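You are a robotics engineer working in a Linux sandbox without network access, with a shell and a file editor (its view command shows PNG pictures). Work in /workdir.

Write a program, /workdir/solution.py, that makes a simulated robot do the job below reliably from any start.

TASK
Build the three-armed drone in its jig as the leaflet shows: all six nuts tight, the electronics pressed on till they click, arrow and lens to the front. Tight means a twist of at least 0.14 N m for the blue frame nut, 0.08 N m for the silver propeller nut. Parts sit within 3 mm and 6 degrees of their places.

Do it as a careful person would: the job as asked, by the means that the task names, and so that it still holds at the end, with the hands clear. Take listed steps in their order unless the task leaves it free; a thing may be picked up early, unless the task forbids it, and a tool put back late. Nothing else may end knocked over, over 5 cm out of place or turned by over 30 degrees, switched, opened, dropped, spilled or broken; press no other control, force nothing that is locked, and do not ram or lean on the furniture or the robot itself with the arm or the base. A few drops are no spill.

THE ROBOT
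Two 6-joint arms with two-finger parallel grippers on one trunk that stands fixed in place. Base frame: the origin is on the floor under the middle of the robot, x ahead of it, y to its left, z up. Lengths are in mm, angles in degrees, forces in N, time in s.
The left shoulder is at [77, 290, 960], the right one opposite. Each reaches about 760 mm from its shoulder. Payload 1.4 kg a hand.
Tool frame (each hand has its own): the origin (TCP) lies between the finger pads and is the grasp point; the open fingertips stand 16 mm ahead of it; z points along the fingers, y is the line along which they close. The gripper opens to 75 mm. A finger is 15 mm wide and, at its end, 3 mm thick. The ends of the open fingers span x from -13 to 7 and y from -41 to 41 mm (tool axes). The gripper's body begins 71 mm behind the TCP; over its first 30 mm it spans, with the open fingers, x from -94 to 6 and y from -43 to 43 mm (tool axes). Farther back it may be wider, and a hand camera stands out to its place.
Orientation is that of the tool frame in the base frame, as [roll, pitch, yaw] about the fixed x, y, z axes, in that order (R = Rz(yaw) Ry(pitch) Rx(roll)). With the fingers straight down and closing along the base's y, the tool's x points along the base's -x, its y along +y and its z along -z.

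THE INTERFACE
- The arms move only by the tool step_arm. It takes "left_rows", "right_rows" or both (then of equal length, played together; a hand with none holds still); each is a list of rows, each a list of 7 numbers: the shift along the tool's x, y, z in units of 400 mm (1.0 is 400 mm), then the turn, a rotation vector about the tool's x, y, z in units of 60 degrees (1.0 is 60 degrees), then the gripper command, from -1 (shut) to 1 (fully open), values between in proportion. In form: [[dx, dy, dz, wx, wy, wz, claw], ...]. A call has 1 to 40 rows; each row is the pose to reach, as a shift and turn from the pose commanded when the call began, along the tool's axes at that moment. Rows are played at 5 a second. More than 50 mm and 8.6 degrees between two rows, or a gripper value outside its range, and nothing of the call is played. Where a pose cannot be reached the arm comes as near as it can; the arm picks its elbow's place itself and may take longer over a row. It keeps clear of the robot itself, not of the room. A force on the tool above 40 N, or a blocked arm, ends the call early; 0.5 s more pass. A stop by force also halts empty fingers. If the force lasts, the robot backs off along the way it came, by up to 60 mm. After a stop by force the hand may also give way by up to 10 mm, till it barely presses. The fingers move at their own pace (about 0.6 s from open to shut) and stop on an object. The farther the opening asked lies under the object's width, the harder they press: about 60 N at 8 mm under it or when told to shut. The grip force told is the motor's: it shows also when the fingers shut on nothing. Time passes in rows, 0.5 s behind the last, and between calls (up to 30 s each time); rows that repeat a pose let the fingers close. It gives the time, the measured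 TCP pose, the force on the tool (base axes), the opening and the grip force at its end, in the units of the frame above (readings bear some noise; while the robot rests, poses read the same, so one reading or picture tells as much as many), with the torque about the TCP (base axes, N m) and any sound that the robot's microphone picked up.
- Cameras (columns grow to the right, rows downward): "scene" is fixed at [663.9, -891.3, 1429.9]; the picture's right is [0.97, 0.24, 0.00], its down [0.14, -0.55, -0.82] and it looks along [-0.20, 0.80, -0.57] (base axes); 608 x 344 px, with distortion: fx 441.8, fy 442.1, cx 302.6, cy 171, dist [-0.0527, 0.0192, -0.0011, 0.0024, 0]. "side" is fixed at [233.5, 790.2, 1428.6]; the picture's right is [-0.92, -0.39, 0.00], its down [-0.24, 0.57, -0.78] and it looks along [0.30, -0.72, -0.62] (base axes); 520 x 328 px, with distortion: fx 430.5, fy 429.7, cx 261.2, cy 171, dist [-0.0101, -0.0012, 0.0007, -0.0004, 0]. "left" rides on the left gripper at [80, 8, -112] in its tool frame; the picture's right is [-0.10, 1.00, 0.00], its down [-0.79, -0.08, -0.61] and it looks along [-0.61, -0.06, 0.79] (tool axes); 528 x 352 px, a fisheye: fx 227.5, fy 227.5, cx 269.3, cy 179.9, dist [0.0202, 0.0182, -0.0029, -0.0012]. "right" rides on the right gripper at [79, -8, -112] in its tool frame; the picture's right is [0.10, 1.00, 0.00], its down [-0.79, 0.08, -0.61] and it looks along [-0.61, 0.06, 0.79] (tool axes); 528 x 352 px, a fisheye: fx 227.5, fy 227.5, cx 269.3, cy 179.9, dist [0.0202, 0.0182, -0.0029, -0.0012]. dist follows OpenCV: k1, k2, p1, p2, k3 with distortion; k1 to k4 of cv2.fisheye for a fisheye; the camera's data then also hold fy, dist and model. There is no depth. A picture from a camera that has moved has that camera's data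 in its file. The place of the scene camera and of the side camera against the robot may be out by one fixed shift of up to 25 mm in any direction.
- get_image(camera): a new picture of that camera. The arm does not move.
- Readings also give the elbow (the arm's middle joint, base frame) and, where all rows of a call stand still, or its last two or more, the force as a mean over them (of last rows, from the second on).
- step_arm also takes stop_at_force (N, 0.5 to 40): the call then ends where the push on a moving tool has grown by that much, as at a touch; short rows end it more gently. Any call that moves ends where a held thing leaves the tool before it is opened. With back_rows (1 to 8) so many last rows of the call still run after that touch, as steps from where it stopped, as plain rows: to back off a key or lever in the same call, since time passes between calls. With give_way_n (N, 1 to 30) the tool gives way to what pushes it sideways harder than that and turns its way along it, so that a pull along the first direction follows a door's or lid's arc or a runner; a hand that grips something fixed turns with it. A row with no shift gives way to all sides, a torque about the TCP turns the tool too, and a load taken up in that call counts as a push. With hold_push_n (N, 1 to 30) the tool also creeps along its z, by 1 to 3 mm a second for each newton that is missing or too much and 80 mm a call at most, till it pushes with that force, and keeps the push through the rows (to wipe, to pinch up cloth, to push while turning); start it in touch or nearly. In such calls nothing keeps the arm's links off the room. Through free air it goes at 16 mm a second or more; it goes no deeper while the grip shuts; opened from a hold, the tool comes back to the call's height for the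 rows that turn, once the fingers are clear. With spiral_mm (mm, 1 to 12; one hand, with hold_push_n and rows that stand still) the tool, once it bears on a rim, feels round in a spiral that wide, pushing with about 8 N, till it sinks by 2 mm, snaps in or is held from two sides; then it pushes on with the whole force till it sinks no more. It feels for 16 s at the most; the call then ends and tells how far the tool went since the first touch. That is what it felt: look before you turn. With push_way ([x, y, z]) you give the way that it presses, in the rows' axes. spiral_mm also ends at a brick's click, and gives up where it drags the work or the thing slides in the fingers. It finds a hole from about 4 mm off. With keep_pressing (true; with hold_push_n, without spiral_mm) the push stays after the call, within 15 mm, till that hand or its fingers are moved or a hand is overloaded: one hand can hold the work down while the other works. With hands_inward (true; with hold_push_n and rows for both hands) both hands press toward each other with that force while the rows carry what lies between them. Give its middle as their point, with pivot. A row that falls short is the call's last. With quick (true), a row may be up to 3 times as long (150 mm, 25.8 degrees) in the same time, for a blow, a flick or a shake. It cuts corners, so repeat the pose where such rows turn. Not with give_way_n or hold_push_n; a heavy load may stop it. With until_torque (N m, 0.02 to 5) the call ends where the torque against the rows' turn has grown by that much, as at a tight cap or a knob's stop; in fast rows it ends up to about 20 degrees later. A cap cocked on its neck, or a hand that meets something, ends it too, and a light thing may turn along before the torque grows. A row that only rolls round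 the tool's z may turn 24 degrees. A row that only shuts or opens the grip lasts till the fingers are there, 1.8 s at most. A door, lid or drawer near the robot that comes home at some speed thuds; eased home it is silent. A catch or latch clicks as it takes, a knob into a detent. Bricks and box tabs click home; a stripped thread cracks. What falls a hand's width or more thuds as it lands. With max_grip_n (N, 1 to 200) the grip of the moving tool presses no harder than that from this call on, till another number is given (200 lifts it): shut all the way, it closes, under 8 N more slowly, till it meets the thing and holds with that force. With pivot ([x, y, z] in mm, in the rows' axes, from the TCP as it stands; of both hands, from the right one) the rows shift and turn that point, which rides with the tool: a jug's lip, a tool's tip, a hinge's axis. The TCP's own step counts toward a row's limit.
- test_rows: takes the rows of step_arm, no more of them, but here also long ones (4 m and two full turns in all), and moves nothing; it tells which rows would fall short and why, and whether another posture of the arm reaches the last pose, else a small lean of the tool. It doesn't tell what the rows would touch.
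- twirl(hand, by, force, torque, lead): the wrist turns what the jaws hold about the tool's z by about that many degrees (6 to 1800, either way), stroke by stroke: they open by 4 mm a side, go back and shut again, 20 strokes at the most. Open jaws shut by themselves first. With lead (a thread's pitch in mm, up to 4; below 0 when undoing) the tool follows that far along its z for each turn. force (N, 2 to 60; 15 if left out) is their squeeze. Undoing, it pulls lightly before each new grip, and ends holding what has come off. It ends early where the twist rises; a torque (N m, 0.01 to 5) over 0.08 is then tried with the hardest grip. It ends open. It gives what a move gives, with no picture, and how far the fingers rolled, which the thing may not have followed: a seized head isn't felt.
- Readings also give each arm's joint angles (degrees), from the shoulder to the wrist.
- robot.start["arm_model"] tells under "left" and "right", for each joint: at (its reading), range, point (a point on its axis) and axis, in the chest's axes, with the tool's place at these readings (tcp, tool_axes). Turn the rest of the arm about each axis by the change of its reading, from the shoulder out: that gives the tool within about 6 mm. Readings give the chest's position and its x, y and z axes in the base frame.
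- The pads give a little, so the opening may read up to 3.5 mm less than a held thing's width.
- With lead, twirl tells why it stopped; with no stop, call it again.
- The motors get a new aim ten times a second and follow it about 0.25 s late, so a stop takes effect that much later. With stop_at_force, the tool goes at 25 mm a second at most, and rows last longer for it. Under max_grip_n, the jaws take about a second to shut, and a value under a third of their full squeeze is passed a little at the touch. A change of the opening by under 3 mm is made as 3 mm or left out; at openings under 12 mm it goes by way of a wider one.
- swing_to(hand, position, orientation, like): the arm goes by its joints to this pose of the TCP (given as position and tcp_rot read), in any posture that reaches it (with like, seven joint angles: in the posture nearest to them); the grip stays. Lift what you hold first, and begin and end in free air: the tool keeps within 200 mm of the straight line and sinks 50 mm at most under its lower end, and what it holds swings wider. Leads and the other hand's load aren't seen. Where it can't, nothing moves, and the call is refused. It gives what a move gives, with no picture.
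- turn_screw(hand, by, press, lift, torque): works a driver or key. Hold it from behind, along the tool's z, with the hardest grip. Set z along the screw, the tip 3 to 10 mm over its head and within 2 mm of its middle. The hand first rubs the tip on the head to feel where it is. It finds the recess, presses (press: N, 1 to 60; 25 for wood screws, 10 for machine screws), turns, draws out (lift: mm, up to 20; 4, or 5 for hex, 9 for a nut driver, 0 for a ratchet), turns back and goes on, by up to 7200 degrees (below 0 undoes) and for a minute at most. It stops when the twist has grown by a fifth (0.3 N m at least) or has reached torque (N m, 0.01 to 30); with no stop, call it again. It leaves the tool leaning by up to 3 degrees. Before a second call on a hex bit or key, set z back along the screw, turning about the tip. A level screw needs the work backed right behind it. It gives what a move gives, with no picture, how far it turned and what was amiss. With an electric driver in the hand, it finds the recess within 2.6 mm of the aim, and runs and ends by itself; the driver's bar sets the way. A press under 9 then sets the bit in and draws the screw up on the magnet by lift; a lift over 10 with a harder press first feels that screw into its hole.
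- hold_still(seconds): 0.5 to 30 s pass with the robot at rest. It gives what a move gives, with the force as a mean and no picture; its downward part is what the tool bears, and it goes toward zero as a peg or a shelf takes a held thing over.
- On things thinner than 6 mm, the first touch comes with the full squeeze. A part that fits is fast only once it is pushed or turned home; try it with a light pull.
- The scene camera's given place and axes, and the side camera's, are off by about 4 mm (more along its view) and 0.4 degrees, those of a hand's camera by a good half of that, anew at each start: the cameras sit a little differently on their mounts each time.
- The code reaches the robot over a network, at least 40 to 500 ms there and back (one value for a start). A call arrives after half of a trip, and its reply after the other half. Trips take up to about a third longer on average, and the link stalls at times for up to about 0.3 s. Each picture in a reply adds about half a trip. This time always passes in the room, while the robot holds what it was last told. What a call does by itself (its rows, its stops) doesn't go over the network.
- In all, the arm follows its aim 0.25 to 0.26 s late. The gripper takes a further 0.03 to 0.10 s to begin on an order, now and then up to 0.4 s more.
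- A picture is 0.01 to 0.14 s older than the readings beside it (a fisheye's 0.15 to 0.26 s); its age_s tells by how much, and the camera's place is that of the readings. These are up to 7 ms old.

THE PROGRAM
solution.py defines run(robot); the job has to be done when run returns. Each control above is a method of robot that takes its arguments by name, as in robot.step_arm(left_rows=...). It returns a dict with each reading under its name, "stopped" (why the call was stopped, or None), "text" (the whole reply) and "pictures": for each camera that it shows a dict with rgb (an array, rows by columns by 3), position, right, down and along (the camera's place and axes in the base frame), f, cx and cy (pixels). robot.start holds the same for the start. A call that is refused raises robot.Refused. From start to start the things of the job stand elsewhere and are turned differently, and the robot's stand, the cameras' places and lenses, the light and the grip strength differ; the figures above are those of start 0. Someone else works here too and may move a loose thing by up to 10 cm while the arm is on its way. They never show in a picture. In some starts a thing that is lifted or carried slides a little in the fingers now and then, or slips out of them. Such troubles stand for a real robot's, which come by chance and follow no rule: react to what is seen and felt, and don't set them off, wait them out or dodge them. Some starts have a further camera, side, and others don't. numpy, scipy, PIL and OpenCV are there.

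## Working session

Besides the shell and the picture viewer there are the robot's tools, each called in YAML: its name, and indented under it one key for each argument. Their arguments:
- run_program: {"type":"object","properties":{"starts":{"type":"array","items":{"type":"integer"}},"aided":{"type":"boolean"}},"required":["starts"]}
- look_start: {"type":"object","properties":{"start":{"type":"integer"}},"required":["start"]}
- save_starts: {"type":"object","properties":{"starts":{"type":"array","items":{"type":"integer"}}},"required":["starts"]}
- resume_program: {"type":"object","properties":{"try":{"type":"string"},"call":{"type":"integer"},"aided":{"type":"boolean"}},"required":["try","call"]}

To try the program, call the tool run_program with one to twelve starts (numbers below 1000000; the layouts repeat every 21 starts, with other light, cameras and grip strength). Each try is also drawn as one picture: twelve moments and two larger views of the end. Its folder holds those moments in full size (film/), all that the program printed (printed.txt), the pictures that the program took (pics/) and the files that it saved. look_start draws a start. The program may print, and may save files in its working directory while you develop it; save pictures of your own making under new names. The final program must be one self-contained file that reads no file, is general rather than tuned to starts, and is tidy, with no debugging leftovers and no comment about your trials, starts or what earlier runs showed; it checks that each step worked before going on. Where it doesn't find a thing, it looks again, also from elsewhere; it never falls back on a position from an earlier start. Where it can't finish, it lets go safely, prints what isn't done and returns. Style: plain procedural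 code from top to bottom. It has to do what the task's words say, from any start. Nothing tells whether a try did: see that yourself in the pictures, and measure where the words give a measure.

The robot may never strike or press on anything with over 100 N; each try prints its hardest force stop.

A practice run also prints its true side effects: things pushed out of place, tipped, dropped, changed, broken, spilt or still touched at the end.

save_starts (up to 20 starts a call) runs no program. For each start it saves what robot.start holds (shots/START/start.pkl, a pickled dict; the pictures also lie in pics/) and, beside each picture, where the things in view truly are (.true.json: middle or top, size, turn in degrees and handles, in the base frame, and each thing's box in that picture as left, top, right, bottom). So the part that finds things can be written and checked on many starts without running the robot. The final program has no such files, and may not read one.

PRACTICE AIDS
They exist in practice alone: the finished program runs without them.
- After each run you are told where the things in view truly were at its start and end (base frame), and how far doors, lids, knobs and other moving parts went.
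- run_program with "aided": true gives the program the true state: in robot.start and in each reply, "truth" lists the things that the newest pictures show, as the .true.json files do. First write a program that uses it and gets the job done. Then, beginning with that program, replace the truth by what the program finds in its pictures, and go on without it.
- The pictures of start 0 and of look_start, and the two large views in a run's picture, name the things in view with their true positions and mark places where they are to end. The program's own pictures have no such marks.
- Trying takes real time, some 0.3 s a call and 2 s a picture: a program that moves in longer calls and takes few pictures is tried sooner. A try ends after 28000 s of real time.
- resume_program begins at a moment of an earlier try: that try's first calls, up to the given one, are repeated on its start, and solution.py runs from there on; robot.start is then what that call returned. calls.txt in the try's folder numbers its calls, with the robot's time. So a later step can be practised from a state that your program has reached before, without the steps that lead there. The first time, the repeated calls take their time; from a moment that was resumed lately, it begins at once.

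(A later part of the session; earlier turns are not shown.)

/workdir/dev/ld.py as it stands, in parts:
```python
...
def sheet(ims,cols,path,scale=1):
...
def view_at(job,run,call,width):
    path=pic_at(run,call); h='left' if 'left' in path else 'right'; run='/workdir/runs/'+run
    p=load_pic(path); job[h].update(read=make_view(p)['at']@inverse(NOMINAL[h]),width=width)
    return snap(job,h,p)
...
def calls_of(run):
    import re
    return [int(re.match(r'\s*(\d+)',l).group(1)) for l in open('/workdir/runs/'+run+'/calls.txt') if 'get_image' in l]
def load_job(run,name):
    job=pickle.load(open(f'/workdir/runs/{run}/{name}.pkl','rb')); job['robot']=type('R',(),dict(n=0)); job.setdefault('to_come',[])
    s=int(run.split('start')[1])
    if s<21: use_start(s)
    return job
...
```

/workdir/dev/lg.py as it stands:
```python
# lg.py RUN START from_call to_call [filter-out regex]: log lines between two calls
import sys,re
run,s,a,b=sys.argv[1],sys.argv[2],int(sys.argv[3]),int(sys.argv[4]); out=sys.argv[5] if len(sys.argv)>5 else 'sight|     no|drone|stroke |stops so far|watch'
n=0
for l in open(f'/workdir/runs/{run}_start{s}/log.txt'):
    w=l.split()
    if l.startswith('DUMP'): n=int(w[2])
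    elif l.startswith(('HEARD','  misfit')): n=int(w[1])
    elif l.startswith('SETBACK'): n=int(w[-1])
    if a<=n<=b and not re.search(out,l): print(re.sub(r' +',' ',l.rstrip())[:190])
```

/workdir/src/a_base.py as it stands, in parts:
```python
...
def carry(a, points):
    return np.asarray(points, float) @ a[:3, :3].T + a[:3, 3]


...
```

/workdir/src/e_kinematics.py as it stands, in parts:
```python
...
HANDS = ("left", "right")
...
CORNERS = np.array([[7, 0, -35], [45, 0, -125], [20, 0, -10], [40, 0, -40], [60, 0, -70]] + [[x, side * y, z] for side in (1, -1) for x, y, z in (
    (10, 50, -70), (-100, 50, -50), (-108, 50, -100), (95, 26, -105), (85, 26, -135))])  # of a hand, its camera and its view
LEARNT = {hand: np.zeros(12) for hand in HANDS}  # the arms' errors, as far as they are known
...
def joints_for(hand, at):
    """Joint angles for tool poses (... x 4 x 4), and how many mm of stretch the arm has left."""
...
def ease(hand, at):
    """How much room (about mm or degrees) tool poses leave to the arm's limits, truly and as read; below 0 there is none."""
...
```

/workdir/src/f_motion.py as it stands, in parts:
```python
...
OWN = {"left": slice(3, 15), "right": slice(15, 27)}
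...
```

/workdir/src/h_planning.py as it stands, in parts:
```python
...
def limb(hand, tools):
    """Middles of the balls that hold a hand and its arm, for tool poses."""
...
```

```bash
cd /workdir; grep -n "SETBACK\|^DUMP seat" runs/046_start29/log.txt | tail -12; python dev/lg.py 046 29 370 420 | cut -c1-170 | head -70
```

```text
116:DUMP seat0 91 t 218.6
181:DUMP seat1 136 t 293.9
238:DUMP seat2 177 t 362.4
268:DUMP seat3 202 t 409.3
313:DUMP seat4 236 t 469.7
376:DUMP seat5 297 t 616.5
448:DUMP seat6 365 t 771.5
457:SETBACK the fingers stop on something beside the frame nut 375
483:SETBACK the fingers stop on something beside the frame nut 390
502:SETBACK the fingers stop on something beside the frame nut 404
520:SETBACK the fingers stop on something beside the frame nut 417
539:SETBACK the fingers stop on something beside the frame nut 430
HEARD 370 787.8 ["right hand out of reach, approached as far as the arm can: row 1 (row 1: the arm would meet the robot's body; short by 6.0 mm and 0.0 degrees)"]
 miss [ -3.91 2.41 -97.22] 0.77 None 1.45
HEARD 373 789.8 ["right hand out of reach, approached as far as the arm can: row 1 (row 1: the arm would meet the robot's body; short by 8.0 mm and 0.0 degrees)"]
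SETBACK the fingers stop on something beside the frame nut 375
 found frame nut 0.83 0.89 [181.72 110.27 742.11] -61.68 0.07
PLAN frame nut right -11.34 False (0, 195, 50, 5.5) [349.98 -61.35]
take frame nut right (0, 195, 50, 5.5) 0.72 [-0.91 0.44 0.09 -0.05 -0.04 -0.37] [180.81 110.72 742.21]
 TRUTH blue frame nut [-118.65 176.34 5. ] [18.0, 18.0, 12.0] -89.0 {'tilt': 0, 'foot_top_z': [742.0, 754.0]}
 miss [ -3.83 1.23 -96.76] 0.73 None 1.44
SETBACK the fingers stop on something beside the frame nut 390
 found frame nut 0.97 0.8 [180.8 110.22 742.1 ] -3.14 0.08
PLAN frame nut right -14.41 False (0, 135, 50, 5.5) [349.98 -61.35]
take frame nut right (0, 135, 50, 5.5) 0.74 [-0.1 0.18 -0.2 0.03 -0.06 0.07] [180.71 110.4 741.9 ]
 TRUTH blue frame nut [-118.65 176.34 5. ] [18.0, 18.0, 12.0] -89.0 {'tilt': 0, 'foot_top_z': [742.0, 754.0]}
 miss [ -2.17 1.32 -97.23] 0.73 None 1.44
SETBACK the fingers stop on something beside the frame nut 404
 found frame nut 0.94 1.0 [181.34 110.45 742.15] -0.91 0.12
PLAN frame nut left -17.5 False (0, 225, 50, 5.5) [378.26 164.93]
take frame nut left (0, 225, 50, 5.5) 0.97 [-0.02 2.43 0.74 0.04 0.42 -1.19] [181.32 112.88 742.89]
 TRUTH blue frame nut [-118.65 176.34 5. ] [18.0, 18.0, 12.0] -89.0 {'tilt': 0, 'foot_top_z': [742.0, 754.0]}
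 miss [ -0.19 1.85 -104.03] 0.95 None 1.48
SETBACK the fingers stop on something beside the frame nut 417
 found frame nut 0.98 0.89 [181.81 110.32 742.13] -1.18 0.21
PLAN frame nut left -20.6 False (0, 225, 48, 5.5) [378.26 164.93]
```

```bash
cd /workdir; sed -n 448,457p runs/046_start29/log.txt | cut -c1-250; sed -n 503,520p runs/046_start29/log.txt | cut -c1-250; grep -n "HARD\|PLAN" runs/046_start29/log.txt | head -12
```

```text
DUMP seat6 365 t 771.5
PLAN frame nut right -8.26 False (0, 135, 50, 5.5) [349.98 -61.35]
HEARD 367 785.7 ["right hand out of reach, approached as far as the arm can: row 32 (row 32: the arm would meet the robot's body; short by 9.0 mm and 0.0 degrees)"]
    sight [0.49] [148.] [ 0.81 -0.56 -0.96 -0.32  0.21 -0.42]
take frame nut right (0, 135, 50, 5.5) 0.74 [-1.36  0.24  0.15 -0.02 -0.13 -1.08] [179.89 110.66 742.24]
   TRUTH blue frame nut [-118.65  176.34    5.  ] [18.0, 18.0, 12.0] -89.0 {'tilt': 0, 'foot_top_z': [742.0, 754.0]}
HEARD 370 787.8 ["right hand out of reach, approached as far as the arm can: row 1 (row 1: the arm would meet the robot's body; short by 6.0 mm and 0.0 degrees)"]
  miss [ -3.91   2.41 -97.22] 0.77 None 1.45
HEARD 373 789.8 ["right hand out of reach, approached as far as the arm can: row 1 (row 1: the arm would meet the robot's body; short by 8.0 mm and 0.0 degrees)"]
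SETBACK the fingers stop on something beside the frame nut 375
HEARD 405 864.3 ['stops so far: 1']
HEARD 406 869.0 ["left hand out of reach, approached as far as the arm can: row 20 (row 20: the arm would meet the robot's body; short by 13.0 mm and 0.0 degrees)", 'stops so far: 1']
HEARD 407 869.9 ['stops so far: 1']
    sight [0.79] [1033.] [ 0.08  0.    0.06 -0.08 -0.18  0.06]
     no frame nut 0.94 1.0 [181.34 110.45 742.15] -0.91 0.12
  found frame nut 0.94 1.0 [181.34 110.45 742.15] -0.91 0.12
PLAN frame nut left -17.5 False (0, 225, 50, 5.5) [378.26 164.93]
HEARD 409 880.2 ["left hand out of reach, approached as far as the arm can: row 26 (row 26: the arm would meet the robot's body; short by 5.0 mm and 0.0 degrees)", 'stops so far: 1']
HEARD 410 881.1 ['stops so far: 1']
    sight [0.11] [12.] [ 0.34 -0.15  0.29 -0.14 -0.26  0.04]
take frame nut left (0, 225, 50, 5.5) 0.97 [-0.02  2.43  0.74  0.04  0.42 -1.19] [181.32 112.88 742.89]
   TRUTH blue frame nut [-118.65  176.34    5.  ] [18.0, 18.0, 12.0] -89.0 {'tilt': 0, 'foot_top_z': [742.0, 754.0]}
HEARD 412 882.3 ["left hand out of reach, approached as far as the arm can: row 1 (row 1: the arm would meet the robot's body; short by 9.0 mm and 0.0 degrees)", 'stops so far: 1']
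HEARD 413 883.1 ['stops so far: 1']
  miss [  -0.19    1.85 -104.03] 0.95 None 1.48
HEARD 415 884.3 ["left hand out of reach, approached as far as the arm can: row 1 (row 1: the arm would meet the robot's body; short by 10.0 mm and 0.0 degrees)", 'stops so far: 1']
HEARD 416 885.1 ['stops so far: 1']
SETBACK the fingers stop on something beside the frame nut 417
81:HARD propeller nut -inf 2.2 [523.42  25.27]
82:PLAN propeller nut left 2.2 False (0, 255, 20, 5.5) [463.17 249.72]
100:HARD propeller nut -8.37 0.6 [579.64  -7.08]
101:PLAN propeller nut right 0.67 False (0, 345, 31, 5.5) [321.76 -33.13]
117:PLAN arm right 2.48 True (1, 0, 10, 7.5) [358.1 101.3]
182:PLAN arm right 1.86 True (0, 0, 10, 5.5) [420.28  39.27]
239:PLAN arm left -5.55 True (2, 0, 37, 5.5) [434.92 114.8 ]
269:PLAN plate left -0.09 True (0, 0, -10, 5.5) [389.34  69.81]
314:PLAN frame nut left 5.4 True (0, 225, 0, 7.5) [358.41 101.06]
377:PLAN frame nut left 3.37 True (0, 180, 10, 5.5) [420.69  39.91]
449:PLAN frame nut right -8.26 False (0, 135, 50, 5.5) [349.98 -61.35]
471:PLAN frame nut right -11.34 False (0, 195, 50, 5.5) [349.98 -61.35]
```

```bash
cd /workdir; grep -l "test_rows" dev/*.py; ls runs/046_start29 | head -30; cat > /tmp/a.py <<'E'
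exec(open('/workdir/dev/ld.py').read())
job=load_job('046_start29','seat6_365'); LEARNT.update({h:job['model'][OWN[h]] for h in HANDS})
V=[view_at(job,'046_start29',c,31) for c in (372,374,411,414)]
for v in V:
    h=v['hand']; print(h,v['read'],joints_for(h,v['read'])[0],ease(h,v['tool'])); print(carry(v['read'],CORNERS).round().T); print(limb(h,v['read'][None])[0,-5:].round().T)
f=sorted(glob.glob('/workdir/runs/046_start29/film/*'));print(f)
sheet([v['rgb'] for v in V]+[cv2.imread(x)[:,:,::-1] for x in f[-2:]],2,'/tmp/a.png',1)
E
python /tmp/a.py
```

```text
dev/e1.py
dev/x41.py
calls.txt
film
film.png
held0_100.pkl
held1_146.pkl
held2_187.pkl
held3_212.pkl
held4_246.pkl
held5_306.pkl
log.txt
pics
printed.txt
rest4_260.pkl
rest5_322.pkl
seat0_91.pkl
seat1_136.pkl
seat2_177.pkl
seat3_202.pkl
seat4_236.pkl
seat5_297.pkl
seat6_365.pkl
solution.pyTraceback (most recent call last):
  File "/tmp/a.py", line 3, in <module>
    V=[view_at(job,'046_start29',c,31) for c in (372,374,411,414)]
       ~~~~~~~^^^^^^^^^^^^^^^^^^^^^^^^
  File "<string>", line 63, in view_at
  File "<string>", line 61, in pic_at
ValueError: 374 is not in list
```

View /tmp/a.png

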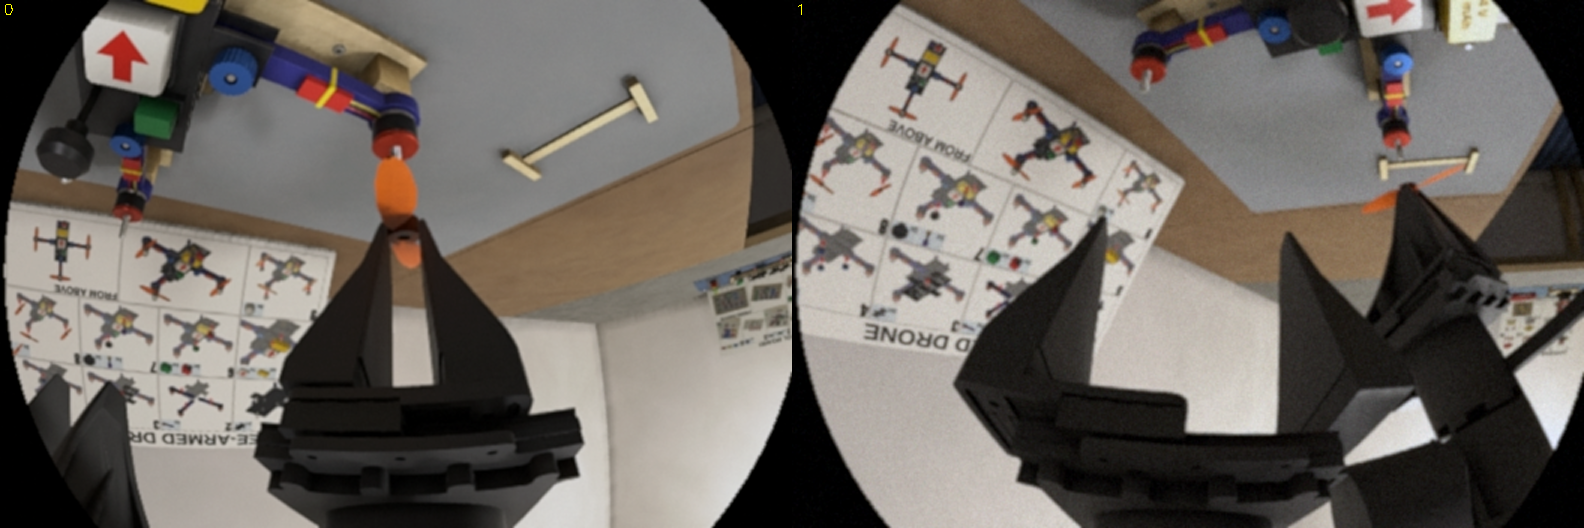

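```bash
cd /workdir; cat dev/x41.py | head -40; cat > /tmp/a.py <<'E'
exec(open('/workdir/dev/ld.py').read())
job=load_job('046_start29','seat6_365'); LEARNT.update({h:job['model'][OWN[h]] for h in HANDS})
C=[c for c in calls_of('046_start29') if 368<c<376 or 410<c<418]; print(C)
V=[view_at(job,'046_start29',c,31) for c in (C[0],C[2],C[-3],C[-1])]
for v in V:
    h=v['hand']; print(h,v['read'],joints_for(h,v['read'])[0],ease(h,v['tool'])); print(carry(v['read'],CORNERS).round().T)
f=sorted(glob.glob('/workdir/runs/046_start29/film/*'));print(f)
sheet([v['rgb'] for v in V]+[cv2.imread(x)[:,:,::-1] for x in f[-2:]],2,'/tmp/a.png',1)
E
python /tmp/a.py
```

```text
def swing(job,hand,at):
    try:
        r=job['robot'].swing_to(hand=hand,position=at[:3,3].tolist(),orientation=Rotation.from_matrix(at[:3,:3]).as_euler('xyz',degrees=True).tolist(),like=job['robot'].last[hand+'_joint angles']); take_readings(job,r); job[hand]['aim']=at
    except job['robot'].Refused as e: say('REFUSED',e)
def both(job,tag):
    for h in HANDS: state(job,h,tag+' '+h)
def nudge(job,h):
    a=wish(job,h); move(job,h,[raised(a,20),raised(a,10),raised(a,5),a,a])
def run(robot):
    robot=Timed(robot); job=begin(robot); both(job,'start')
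    for h in HANDS: nudge(job,h)
    both(job,'nudged')
    for h in HANDS: swing(job,h,job[h]['aim']); nudge(job,h); both(job,'swung '+h)
    find_jig(job); views=calibrate(job); job.update(built=job["parts"][:1],seats=leaflet(job["parts"][0]))
    for h in HANDS: park(job,h)
    both(job,'parked')
    # left presses on the mat, right swings / stops
    spot=np.array([290,330,MAT_TOP]); at=pinch_at(spot,0,10,0)
    travel(job,'left',raised(at,40),0); descend(job,'left',raised(at,-25),40); both(job,'pressing')
    swing(job,'right',raised(job['right']['aim'],5)); move(job,'left',[0,0]); both(job,'after right swing')
    slide_to(job,'left',raised(at,40)); both(job,'left up'); swing(job,'left',job['left']['aim']); descend(job,'left',raised(at,-25),40); both(job,'pressing')
    a=wish(job,'right'); r=robot.step_arm(right_rows=[[0,0,0,0,0,0.3*k,1] for k in range(1,4)]+[[0,0,0,0,0,0.3*k,1] for k in range(2,-1,-1)],until_torque=0.02); take_readings(job,r); say('stopped',r['stopped']); job['right']['aim']=job['right']['read']
    move(job,'left',[0,0]); both(job,'after right stop')
    swing(job,'left',job['left']['read']); both(job,'left stay in contact'); slide_to(job,'left',raised(at,60)); both(job,'left up'); swing(job,'left',job['left']['aim']);swing(job,'right',job['right']['aim'])
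    # camera against the mat
    for pitch in (50,54,57,60,63):
        at=pinch_at(np.array([560,-60,MAT_TOP])*0+[640,420,MAT_TOP-2],12,pitch,0); at=raised(at,MAT_TOP-2-tip_height(at))
        travel(job,'left',raised(at,40),0); descend(job,'left',raised(at,-12),40); t=true_pose(job,'left'); say('PITCH',pitch,'tip',tip_height(t)-740,'cam',carry(t,[91,0,-112])[2]-740,gap(t,at),job['left']['force']); snap(job,'right')
    park(job,'left')
    out=[]
    for h,side in (('left',1),('right',-1)):
        for y in (0,100,200):
            for z in (755,830,950):
                for yaw,pitch in ((0,0),(0,-20),(0,25),(-60,0),(60,0),(-100,0),(180,0),(90,25),(-60,25)):
                    if h=='right' and (y!=100 or z==830): continue
                    P=[command_for(job,h,tool_at([x,side*y,z],side*yaw,pitch)) for x in range(380,79,-10)]
                    rows=[np.r_[a[:3,3]/400,turn_of(a)/60,1].tolist() for a in (inverse(job[h]['aim'])@p for p in P)]
                    try: r=robot.r.test_rows(**{h+'_rows':rows})
                    except robot.Refused as e: r=dict(text='REF '+str(e))
                    out.append((h,y,z,yaw,pitch,P,r['text']))
[369, 372, 375, 411, 414, 417]
right [[  0.44  -0.74  -0.51 178.47]
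 [ -0.43  -0.67   0.61 118.89]
 [ -0.79  -0.05  -0.61 880.74]
 [  0.     0.     0.     1.  ]] [ 61.29  24.13 107.35  22.98 137.66 -60.68] 24.19348416877233
[[ 199.  262.  192.  216.  240.  181.  123.  145.  254.  265.  256.  197.  219.  293.  304.]
 [  95.   24.  104.   77.   51.   39.   98.   70.   -3.  -17.  105.  164.  137.   32.   18.]
 [ 896.  921.  871.  873.  876.  913.  988. 1025.  868.  894.  918.  993. 1030.  871.  897.]]
right [[  0.44  -0.74  -0.51 179.53]
 [ -0.42  -0.67   0.61 119.66]
 [ -0.79  -0.05  -0.61 879.2 ]
 [  0.     0.     0.     1.  ]] [ 61.2   24.36 107.51  22.35 137.72 -60.75] 25.23914533155471
[[ 200.  263.  193.  217.  241.  182.  124.  146.  255.  266.  257.  198.  220.  294.  305.]
 [  95.   24.  105.   78.   51.   39.   98.   71.   -2.  -16.  106.  165.  137.   33.   18.]
 [ 895.  919.  869.  872.  874.  911.  986. 1023.  866.  892.  916.  992. 1028.  869.  895.]]
left [[  0.51   0.68  -0.52 178.07]
 [  0.44  -0.73  -0.53 108.12]
 [ -0.74   0.04  -0.67 879.69]
 [  0.     0.     0.     1.  ]] [-34.01  -0.77 134.86  57.22  43.17 108.79] 5.08573090646712
[[ 200.  266.  193.  219.  245.  254.  187.  209.  299.  309.  185.  119.  141.  263.  274.]
 [ 130.  194.  122.  147.  171.  113.   55.   78.  186.  198.  186.  127.  150.  224.  236.]
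 [ 898.  930.  872.  877.  882.  921.  989. 1029.  881.  908.  917.  985. 1024.  879.  906.]]
left [[  0.52   0.68  -0.52 178.91]
 [  0.43  -0.73  -0.53 107.24]
 [ -0.74   0.05  -0.67 878.05]
 [  0.     0.     0.     1.  ]] [-34.09  -0.56 135.04  56.51  43.18 108.81] 5.059448897040667
[[ 201.  267.  194.  220.  246.  254.  187.  209.  300.  310.  186.  119.  141.  264.  275.]
 [ 129.  193.  121.  146.  170.  112.   54.   77.  185.  197.  185.  127.  150.  223.  235.]
 [ 896.  929.  870.  875.  881.  920.  988. 1028.  880.  907.  915.  983. 1023.  877.  905.]]
['/workdir/runs/046_start29/film/00_0s.png', '/workdir/runs/046_start29/film/01_28s.png', '/workdir/runs/046_start29/film/02_71s.png', '/workdir/runs/046_start29/film/03_106s.png', '/workdir/runs/046_start29/film/04_148s.png', '/workdir/runs/046_start29/film/05_219s.png', '/workdir/runs/046_start29/film/06_281s.png', '/workdir/runs/046_start29/film/07_394s.png', '/workdir/runs/046_start29/film/08_488s.png', '/workdir/runs/046_start29/film/09_603s.png', '/workdir/runs/046_start29/film/10_845s.png', '/workdir/runs/046_start29/film/11_916s.png']
```

View /tmp/a.png

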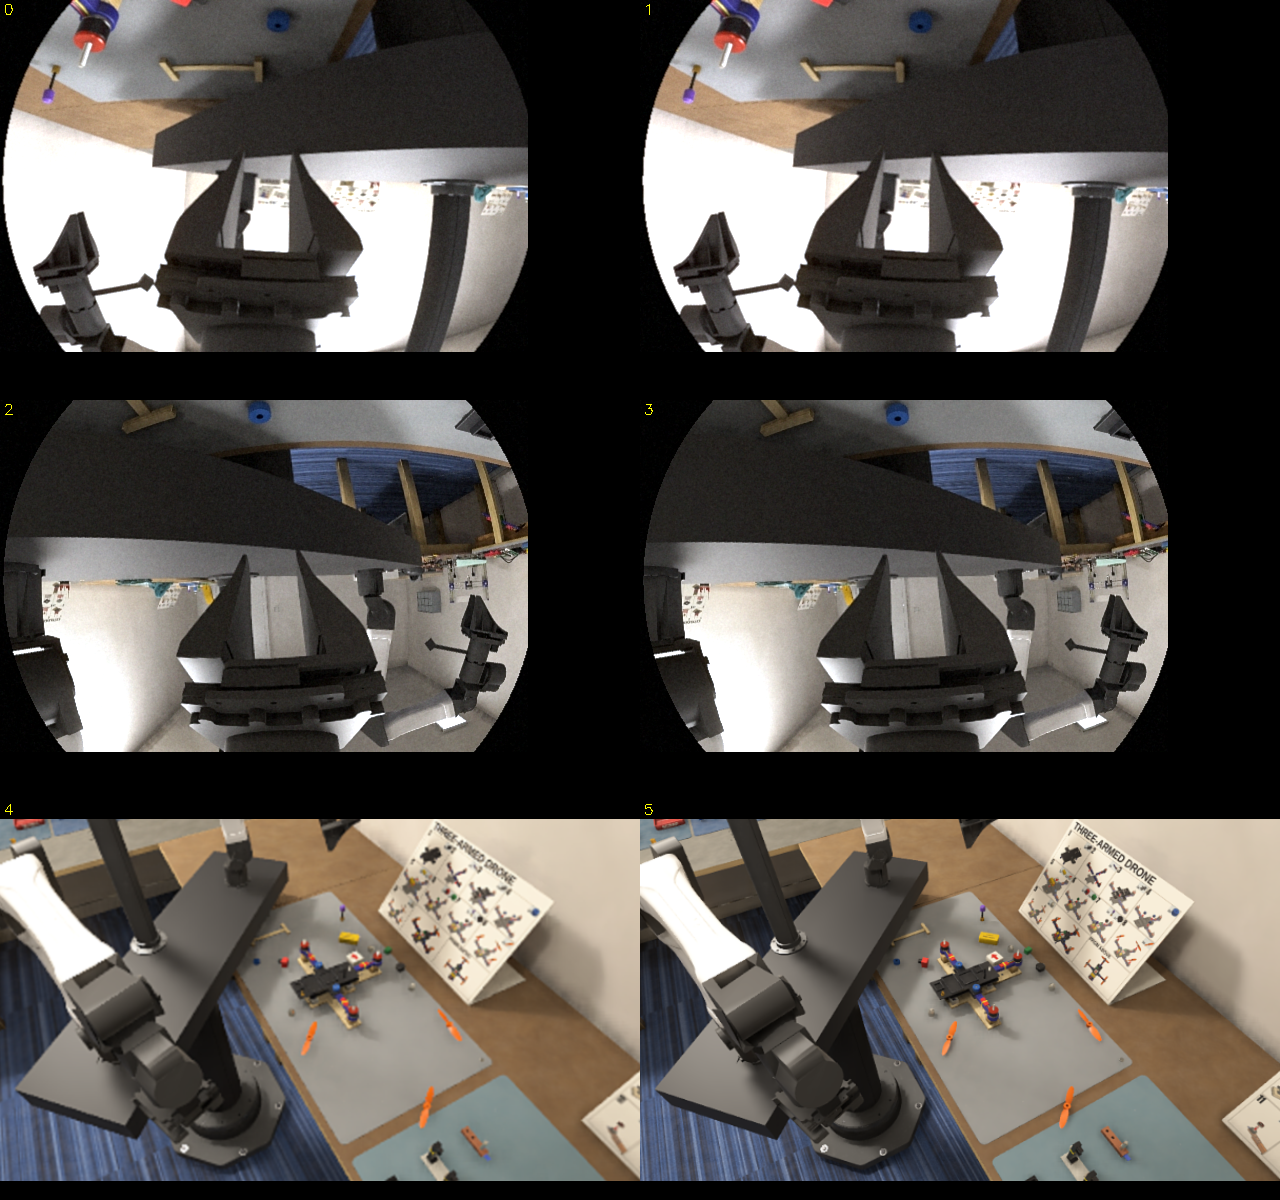

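```bash
cd /workdir; for s in 38 39; do echo == $s; grep -E "HARD|COMB|comb|PLAN|SETBACK|found propeller |DUMP seat|width|put down" runs/046_start$s/log.txt | sed 's/  */ /g' | cut -c1-130 | awk '/DUMP seat0/{p=1} /DUMP seat13/{p=0} !p' | head -75; done
```

```text
== 38
 found propeller 0.62 0.97 [ 734.9 -126.44 742.36] -1.52 0.48
 found propeller 0.66 0.92 [ 617.63 -251.97 742.4 ] 59.12 0.49
 found propeller 0.38 0.85 [747.87 -11.93 741.15] 69.92 3.69
 found propeller nut 0.63 0.91 [510.09 -88.72 742.03] -0.81 0.02
 found propeller nut 0.58 0.91 [587.25 -16.52 742. ] -0.42 0.08
 found propeller nut 0.45 0.89 [644.95 9.32 742.28] -0.05 0.08
HARD propeller -inf -inf [747.87 -11.93]
COMB propeller right [-41.38 -15.01 0.39] 57.0
 comb down [ 1.81 1.37 0.98 -0.12 -0.46 0.08] [ 1.01 -1.53 -2.91 0.22 4.02 -1.24]
 combed [ 6.66 -5.44 -1.31 -0.24 -0.91 -0.77] [0.9 0.5 0.7]
 found propeller 0.7 0.98 [750.61 -13.01 741.83] 37.27 4.79
HARD propeller nut -inf 4.28 [510.09 -88.72]
PLAN propeller nut right 5.13 False (0, 300, 0, 7.5) [404.35 30.58]
 width 14.3 [ 1.07 0.34 -0.53 0.11 -0.07 -0.06]
 put down [ 0.89 -1.59 1.49 -0.06 -0.09 -0.13] [-1.6 -0.7 3. ]
 found propeller nut 0.96 0.74 [406.57 28.48 741.99] 0.27 0.07
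HARD propeller nut -inf 0.6 [587.25 -16.52]
PLAN propeller nut right 0.52 False (0, 15, 34, 5.5) [444.99 150.36]
 width 14.3 [-1.76 -0.59 0.03 0.3 0.27 0. ]
 put down [ 3.36 2.06 1.7 0.83 -0.45 -0.19] [-0.4 -0.8 1.4]
 found propeller nut 0.91 0.71 [449.88 153.78 741.99] -1.48 0.09
HARD propeller nut -inf 0.04 [644.95 9.32]
PLAN propeller nut right -1.48 False (0, 45, 50, 5.5) [404.78 110.58]
 width 14.7 [ 0.07 1.26 -1.2 -0.13 0.74 0.47]
 put down [ 3.75 4.44 0.21 1.16 -0.91 0.19] [ 0. -0.3 0.9]
 found propeller nut 0.97 0.77 [410.66 113.22 742. ] -0.48 0.13
HARD propeller -59.05 -59.05 [750.61 -13.01]
PLAN propeller right -51.42 False (22, 0, 54, 2.5) [404.7 171.21]
 width 0.0 [ 0.38 -0.11 -1.39 0.67 0.7 0.74]
 put down [-0.71 -0.23 -2.67 -0.23 -0.04 0.29] [-0.1 0.1 1.1]
 found propeller 0.66 0.97 [762.35 11.97 742.29] 65.09 1.23
HARD propeller -inf -inf [762.35 11.97]
HARD propeller -22.14 -19.12 [ 734.9 -126.44]
PLAN propeller right -18.45 False (4, 0, 50, 2.5) [404.7 171.21]
 width 0.3 [-0.4 -0.48 -0.18 -0.12 0.55 -0.17]
 put down [ 1.65 -2.22 -1.87 -0.29 0.06 -0.05] [-0.3 0.4 0.3]
 found propeller 0.32 0.78 [409.15 161.66 742.03] 14.36 0.3
HARD propeller -inf -inf [762.35 11.97]
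DUMP seat13 1062 t 2442.0
PLAN propeller left 0.93 True (0, 0, 0, 5.5) [529.93 200.87]
 width 12.9 [ 0.52 -0.13 -1.02 -0.04 0.12 0.25]
DUMP seat14 1104 t 2522.0
PLAN propeller right -1.91 True (0, 0, 34, 4) [525.18 -51.27]
 width 12.9 [-2.09 1.27 0.82 -0.3 -0.2 -0.09]
DUMP seat15 1132 t 2584.3
SETBACK no way to reach the propeller 1132
SETBACK no way to reach the propeller 1132
SETBACK no way to reach the propeller 1132
SETBACK no way to reach the propeller 1132
SETBACK no way to reach the propeller 1132
== 39
 found propeller 0.7 0.97 [658.2 272.73 741.54] 139.29 1.53
 found propeller 0.68 0.95 [799.44 247.09 741.16] 152.29 0.38
 found propeller 0.61 0.94 [703.8 92.25 741.56] -141.14 1.59
 found propeller nut 0.85 0.9 [550.15 366.38 742.07] 44.58 0.04
 found propeller nut 0.75 0.91 [473.05 435.69 742. ] 44.54 0.1
 found propeller nut 0.69 0.88 [563.72 452.15 742.12] 45.73 0.02
PLAN frame nut, tipped by (0, 90, 0) right -6.15 False (0, 0, 50, 7.5) [469.91 130.87]
SETBACK the frame nut, tipped by (0, 90, 0) is not where it was 53
HARD propeller nut -inf 2.2 [563.72 452.15]
PLAN propeller nut left 3.28 False (0, 75, 0, 7.5) [455.21 484.28]
 width 14.6 [-0.34 0.02 -0.51 -0.29 -0.15 0.21]
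 put down [ 1.06 -0.59 0.75 0.03 -0.23 -0.05] [ 0.5 -0.7 3.8]
 found propeller nut 0.98 0.82 [456.36 481.56 742.01] 1.1 0.07
HARD propeller -54.29 -54.29 [799.44 247.09]
COMB propeller left [ 41.33 -15.04 3.62] 53.0
 comb down [-0.29 -0.84 -1.64 0.05 0.01 0.01] [ 0.22 1.11 -0.39 0.26 -0.1 -0.33]
 combed [ 2.22 2.32 -1.89 0.06 -0.47 0.1 ] [2.7 0.1 0.5]
 found propeller 0.83 0.95 [799.93 246.43 741.37] 171.08 0.7
HARD propeller -40.69 -41.49 [799.93 246.43]
PLAN propeller left -35.28 False (19, 180, 52, 2.5) [341.33 653.75]
 width 0.0 [ 0.1 -0.45 -0.85 0.42 0.51 0.39]
 put down [ 0.45 -0.84 -2.66 -0.15 -0.01 -0.01] [0.2 0.5 0.1]
 found propeller 0.67 0.93 [783.52 159.57 742.02] 21.41 2.69
HARD propeller -inf -inf [783.52 159.57]
PLAN arm left -0.26 False (0, 0, 28, 4) [412.39 445.89]
 width 12.7 [-0.35 1.04 -1.39 -0.2 0.03 0.12]
 put down [ 0.08 0.02 0.68 0.57 0.1 -0.01] [-1.1 -2.2 4.6]
HARD propeller -inf -inf [783.52 159.57]
PLAN propeller left -24.26 False (1, 150, 48, 2.5) [298.96 668.55]
 width 12.0 [ 1.02 -0.1 -2.9 2.12 0.96 2.34]
 put down [ 2.82 1.96 2.61 0.39 -1.04 -0.24] [-2.2 -2.4 5.3]
 found propeller 0.78 0.94 [300.65 670.98 744.3 ] 173.91 1.82
HARD propeller -66.77 -66.77 [783.52 159.57]
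COMB propeller left [-41.34 -15.04 -0.75] 57.0
 comb down [ 2.05 -0.46 1.34 -0.06 -0.16 -0.04] [-1.53 -3. -1.17 0.55 0.01 0.03]
 combed [ 2.08 -3.6 -0.9 -0.5 -0.63 -0.11] [ 1.5 -0.1 0.3]
 found propeller 0.83 0.98 [784.03 155.93 741.81] 176.31 2.34
HARD propeller -39.15 -39.15 [784.03 155.93]
PLAN propeller left -34.09 False (25, 180, 50, 2.5) [398.49 568.53]
 width 0.0 [-1.21 0.38 0.81 -0.03 0.56 0.22]
 put down [-0.45 -0.01 -3.58 -0.43 0.05 0.12] [-0.7 0.4 -0.1]
 found propeller 0.7 0.96 [797.27 157.86 741.89] 11.84 1.21
HARD propeller -inf -inf [797.27 157.86]
COMB propeller left [-41.35 -15.05 -0.12] 57.0
 comb down [ 1.88 -0.82 1.42 0.06 -0.6 -0.07] [-2.46 0.14 -0.56 0.43 0.02 0.81]
 combed [ 2.16 -3.76 0.1 -0.53 -0.68 -0.05] [ 1. -0.2 0.8]
 found propeller 0.72 0.96 [798.33 157.89 742.07] 11.95 1.28
HARD propeller -inf -inf [798.33 157.89]
COMB propeller left [-41.35 -15.05 -0.15] 57.0
 comb down [ 1. -1.43 1.64 0.23 -0.46 -0.03] [-4.17 0.87 -0.49 0.65 0.3 0.8 ]
 combed [ 2.22 -3.92 -0.31 -0.38 -0.84 0.1 ] [ 0.6 -0.5 0.4]
 found propeller 0.73 0.97 [796.91 159.2 742.03] 12.24 1.51
HARD propeller -inf -inf [796.91 159.2 ]
COMB propeller left [-41.35 -15.05 -0.33] 57.0
 comb down [ 0.96 -1.87 1.66 0.17 -0.34 -0.06] [-3.81 0.4 -0.85 -0.1 0.11 0.93]
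 combed [ 1.49 -4.1 -0.38 -0.43 -0.72 0.17] [1.3 0. 0.2]
 found propeller 0.72 0.99 [798.41 158.42 741.72] 11.59 1.31
HARD propeller -inf -inf [798.41 158.42]
COMB propeller left [-41.35 -15.05 -0.09] 57.0
 comb down [ 2.13 -1.43 2.12 -0.01 -0.77 -0.21] [-3.74 0.93 0.11 0.52 -0.32 0.76]
 combed [ 1.91 -3.86 -0.21 -0.51 -0.89 0.11] [ 0.1 -0.1 0.3]
 found propeller 0.73 0.98 [800.37 160.47 741.83] 11.57 1.14
HARD propeller -inf -inf [800.37 160.47]
COMB propeller left [-41.35 -15.05 -0.1 ] 57.0
 comb down [ 0.7 -1. 1.15 0.27 -0.37 0.04] [-6.33 -0.35 -0.64 1.69 0.5 0.72]
 combed [ 2.05 -3.57 0.5 -0.34 -0.76 0.07] [ 4.1 -0.9 -1.1]
 found propeller 0.75 0.95 [797.54 158.51 741.39] 10.47 1.54
HARD propeller -inf -inf [797.54 158.51]
COMB propeller left [-41.36 -15.04 0.26] 57.0
 comb down [ 0.79 -1.61 1.77 0.16 -0.12 -0.04] [-2.48 1.48 0.32 2. -0.12 0.82]
 combed [ 1.71 -3.4 0.12 -0.55 -0.46 -0.01] [1.9 0.5 1.4]
 found propeller 0.74 0.95 [797.74 159.31 741.61] 10.27 1.3
HARD propeller -inf -inf [797.74 159.31]
COMB propeller left [-41.36 -15.05 0.07] 57.0
 comb down [ 2.07 -0.87 2.46 0.23 -0.46 -0.1 ] [-4.27 0.51 0. 1.22 0.27 0.97]
```

```bash
cd /workdir; cat dev/st.py; python dev/st.py 046 | cut -c1-190
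```

```text
# st.py RUN: per tightening: pitch, stroke length, first and last command offsets, errors after going back
import sys,glob,re,numpy as np
np.set_printoptions(suppress=True,precision=1,linewidth=200)
def vec(s): return np.array(s.split(),float)
R=[]
for d in sorted(glob.glob(f'/workdir/runs/{sys.argv[1]}_start*'),key=lambda d:int(d.split('start')[1])):
    cur=None
    for l in open(d+'/log.txt'):
        if l.startswith('DUMP rest'): name=l.split()[1]
        if l.startswith('stroke'): cur=dict(head=l.split()[1:],b=[],c=[],s=[],T=[])
        elif cur and l.startswith('  back'): a=re.findall(r'\[(.*?)\]',l); cur['b'].append(vec(a[0])); cur['c'].append(vec(a[1]))
        elif cur and l.startswith('  stroke'): a=re.findall(r'\[(.*?)\]',l); cur['s'].append(vec(a[2])[:3]); cur['T'].append(vec(a[0]))
        elif cur and l.startswith(('TIGHT','SETBACK')):
            if len(cur['b'])>3:
                b=np.array(cur['b']); c=np.array(cur['c']); T=np.array(cur['T'])
                R.append((float(cur['head'][2]),'%s %s %s %s p%s n%d'%(d.split('start')[1],name[4:],cur['head'][0][0],cur['head'][1],cur['head'][2],len(T))+' c0 %s cN %s sd %s Txy %.2f %s'%(c[0],c[-3:].mean(0),b[2:].std(0),np.sqrt((T[:,:2]**2).sum(1).mean()),l[:5])))
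            cur=None
for r in sorted(R): print(re.sub(' +',' ',r[1]))
10 17 r 195 p0.0 n14 c0 [ 0. -0.3 -3. ] cN [0.6 1.5 2.6] sd [0.3 0.9 1.1] Txy 0.06 TIGHT
10 5 r 195 p0.0 n19 c0 [-0. 0.3 -3.6] cN [0.7 1.8 2.9] sd [0.7 1. 1.3] Txy 0.14 TIGHT
11 17 r 195 p0.0 n15 c0 [-0.8 -0.3 -3.5] cN [-0.3 1.1 2.4] sd [0.3 0.4 1. ] Txy 0.07 TIGHT
12 16 l 195 p0.0 n14 c0 [-0.7 -0.6 -3.6] cN [2.1 1.2 3.1] sd [0.6 0.4 0.8] Txy 0.06 TIGHT
15 17 r 195 p0.0 n15 c0 [-1.4 -1.2 -3.3] cN [0.1 1.4 1.8] sd [0.8 0.8 1.1] Txy 0.08 TIGHT
27 16 l 195 p0.0 n14 c0 [ 0.6 2. -3.2] cN [0.5 1.6 2.6] sd [0.6 0.5 0.8] Txy 0.07 TIGHT
29 4 l 195 p0.0 n17 c0 [-0.9 -0.3 -1.6] cN [0.9 0. 1.5] sd [0.4 0.6 0.8] Txy 0.14 TIGHT
29 5 l 195 p0.0 n21 c0 [ 1.1 1.1 -4. ] cN [1.9 0.5 2.8] sd [0.9 0.7 1. ] Txy 0.20 TIGHT
39 16 l 195 p0.0 n17 c0 [-1.8 0.5 -2.9] cN [-1.1 0.6 -0.2] sd [0.8 0.6 0.5] Txy 0.06 TIGHT
39 17 l 195 p0.0 n19 c0 [-0.6 0.1 -3.2] cN [1. 1.3 3.2] sd [0.6 1. 0.8] Txy 0.05 SETBA
39 4 l 195 p0.0 n18 c0 [ 0.6 0.6 -1.7] cN [1.1 1.5 1.4] sd [0.8 0.7 0.7] Txy 0.11 TIGHT
39 5 l 195 p0.0 n17 c0 [-1.2 0. -3.7] cN [0.7 0.3 2.1] sd [0.5 0.8 0.9] Txy 0.14 TIGHT
7 16 l 195 p0.0 n16 c0 [ 0.3 1.4 -3.4] cN [0.8 1.3 2.9] sd [0.6 0.9 0.9] Txy 0.06 TIGHT
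7 4 l 195 p0.0 n30 c0 [ 0.5 0.5 -3.7] cN [1.3 0.7 3.1] sd [0.5 0.7 0.9] Txy 0.12 TIGHT
11 16 l 195 p5.0 n22 c0 [-0.3 0.4 -3.1] cN [1.7 1.3 3. ] sd [0.7 0.6 0.8] Txy 0.05 TIGHT
11 5 r 195 p5.0 n20 c0 [-0.8 -0.1 -5. ] cN [-0.4 1.5 2.9] sd [0.9 0.8 1.3] Txy 0.17 TIGHT
12 17 r 195 p5.0 n15 c0 [ 0.4 0.5 -3.8] cN [-1. 1.7 3.2] sd [0.6 0.5 1.2] Txy 0.08 TIGHT
12 4 l 195 p5.0 n16 c0 [-0.6 0.2 -2.9] cN [2.6 0.5 3.3] sd [0.8 0.6 0.8] Txy 0.12 TIGHT
15 16 l 195 p5.0 n16 c0 [-0.3 0.2 -4.1] cN [0.1 2. 2.3] sd [0.6 0.9 0.8] Txy 0.05 TIGHT
15 5 r 195 p5.0 n18 c0 [-0.7 -0.7 -4.8] cN [0. 1.7 3. ] sd [0.8 1.8 1.5] Txy 0.18 TIGHT
16 4 l 195 p5.0 n16 c0 [ 0. 2.1 -4.4] cN [2. 1.6 3.8] sd [0.9 0.8 1.2] Txy 0.16 TIGHT
19 4 l 195 p5.0 n17 c0 [-0.8 0.5 -3.2] cN [1.2 1. 3.2] sd [1. 0.9 1.1] Txy 0.14 TIGHT
27 17 r 195 p5.0 n14 c0 [ 0.6 0.1 -3.1] cN [-0.3 2. 3.1] sd [0.8 0.7 0.6] Txy 0.06 TIGHT
27 4 l 195 p5.0 n16 c0 [ 0.3 0.3 -3.5] cN [1.6 1.1 2.8] sd [1.3 0.6 1.1] Txy 0.16 TIGHT
3 4 l 195 p5.0 n21 c0 [ 0.8 0.8 -3.2] cN [3.8 5.8 0.2] sd [1.1 1.4 1. ] Txy 0.17 TIGHT
7 17 r 195 p5.0 n15 c0 [-1. 0.3 -4.7] cN [-0.5 1.9 3.9] sd [0.4 0.7 1.3] Txy 0.05 TIGHT
10 16 l 195 p10.0 n23 c0 [ 0.8 2.2 -3.4] cN [0.5 1.8 1.6] sd [0.5 0.5 1. ] Txy 0.07 SETBA
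10 4 r 195 p10.0 n18 c0 [ 0.4 -0.5 -3.2] cN [-0.5 1.2 2.1] sd [0.9 0.7 1.2] Txy 0.17 TIGHT
11 4 l 195 p10.0 n17 c0 [ 0.5 1.5 -5.8] cN [2. 1.1 1.7] sd [0.7 1.1 1.6] Txy 0.13 TIGHT
12 5 r 195 p10.0 n20 c0 [-1.1 0.8 -3.9] cN [-0.9 0.9 2.2] sd [1.1 1. 1.3] Txy 0.15 TIGHT
15 4 l 195 p10.0 n14 c0 [ 0.7 2.3 -4.5] cN [1.2 2.5 1. ] sd [1.1 1. 1.4] Txy 0.15 TIGHT
16 5 r 195 p10.0 n22 c0 [-1.9 2. -4.3] cN [-0.3 1.1 2.7] sd [0.9 0.5 1.5] Txy 0.17 TIGHT
19 5 r 195 p10.0 n18 c0 [ 0.2 0.5 -3.7] cN [0.3 0.8 2.2] sd [1. 0.6 1. ] Txy 0.12 TIGHT
27 5 r 195 p10.0 n22 c0 [-0.2 0.7 -4.2] cN [-0.5 1.2 2.1] sd [0.8 0.8 1.3] Txy 0.18 TIGHT
3 5 r 195 p10.0 n22 c0 [ 0.1 -0.1 -3.7] cN [-0.6 1.5 2.3] sd [1. 0.6 1.2] Txy 0.17 TIGHT
38 4 l 195 p10.0 n18 c0 [ 1.1 2.4 -2.9] cN [0.9 2. 1.6] sd [0.7 0.7 1.1] Txy 0.16 TIGHT
38 4 l 195 p10.0 n6 c0 [ 0.6 1.7 -3.4] cN [ 1.3 2.6 -1.2] sd [0.8 0.2 0.5] Txy 0.09 SETBA
7 5 l 195 p10.0 n17 c0 [ 0.8 1.9 -3.7] cN [0.4 1.8 1.3] sd [0.5 0.7 1. ] Txy 0.13 TIGHT
39 6 l 190 p15.0 n17 c0 [-1. 0.6 -3.7] cN [-0.4 -0.6 -0.8] sd [0.7 0.8 0.6] Txy 0.16 TIGHT
10 6 r 135 p20.0 n22 c0 [ 0.8 -0.5 -2.9] cN [-0.4 -0.4 -2.6] sd [0.5 0.4 0.5] Txy 0.26 TIGHT
12 6 l 75 p20.0 n37 c0 [ 0.1 0.4 -4.6] cN [-1.8 0.1 -3.4] sd [0.6 0.6 0.8] Txy 0.17 TIGHT
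7 6 l 120 p20.0 n25 c0 [ 0.3 0.2 -3. ] cN [-2.5 -0.1 -3.3] sd [0.8 0.9 1.2] Txy 0.23 TIGHT
11 6 r 105 p25.0 n28 c0 [ 0.2 -0.3 -3.5] cN [ 1. -1.1 -2. ] sd [0.5 0.6 0.8] Txy 0.20 TIGHT
15 6 r 100 p25.0 n32 c0 [-1.3 1.7 -4.3] cN [-6. -3.6 -6. ] sd [0.4 1.1 0.4] Txy 0.24 TIGHT
38 5 l 145 p25.0 n20 c0 [ 0.6 0.6 -3. ] cN [-0. -0.2 -2.1] sd [0.6 0.4 0.7] Txy 0.14 TIGHT
16 6 r 90 p30.0 n33 c0 [-0.1 0.6 -3.4] cN [-1.9 -2.1 -3.2] sd [0.5 0.8 0.6] Txy 0.16 TIGHT
19 6 r 90 p30.0 n30 c0 [-0.5 1. -4.2] cN [-5.1 -3.8 -6. ] sd [0.6 1. 0.5] Txy 0.23 TIGHT
27 6 r 80 p30.0 n36 c0 [-2.4 0.5 -4.7] cN [-3.5 -2.4 -6. ] sd [0.8 1.2 0.8] Txy 0.29 TIGHT
3 6 r 85 p30.0 n32 c0 [-0.7 1.1 -4.4] cN [-6. -5.2 -6. ] sd [0.5 0.9 0.5] Txy 0.25 TIGHT
38 6 l 60 p35.0 n44 c0 [-0.8 1.1 -5.2] cN [ 3. -0.9 5. ] sd [1. 0.8 1.3] Txy 0.14 TIGHT
10 18 r 110 p50.0 n28 c0 [ 0.1 -0.2 -3.6] cN [-1. -0.1 -2.3] sd [0.6 0.9 0.4] Txy 0.07 TIGHT
11 18 r 105 p55.0 n24 c0 [-0.5 -0.7 -4.5] cN [ 0.7 -0.5 -1.4] sd [0.6 0.9 0.6] Txy 0.05 TIGHT
15 18 r 105 p55.0 n37 c0 [-0.7 -1.2 -5. ] cN [ 1.2 -1.1 -1. ] sd [0.7 0.9 0.8] Txy 0.05 TIGHT
27 18 l 105 p55.0 n28 c0 [-0.4 1.6 -5.8] cN [-1.5 -0.3 -4.1] sd [0.9 2.6 4. ] Txy 0.08 TIGHT
7 18 l 115 p55.0 n26 c0 [-1.1 0.3 -6.4] cN [-2.1 -0.7 -5.3] sd [1.4 1. 2.4] Txy 0.07 TIGHT
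```

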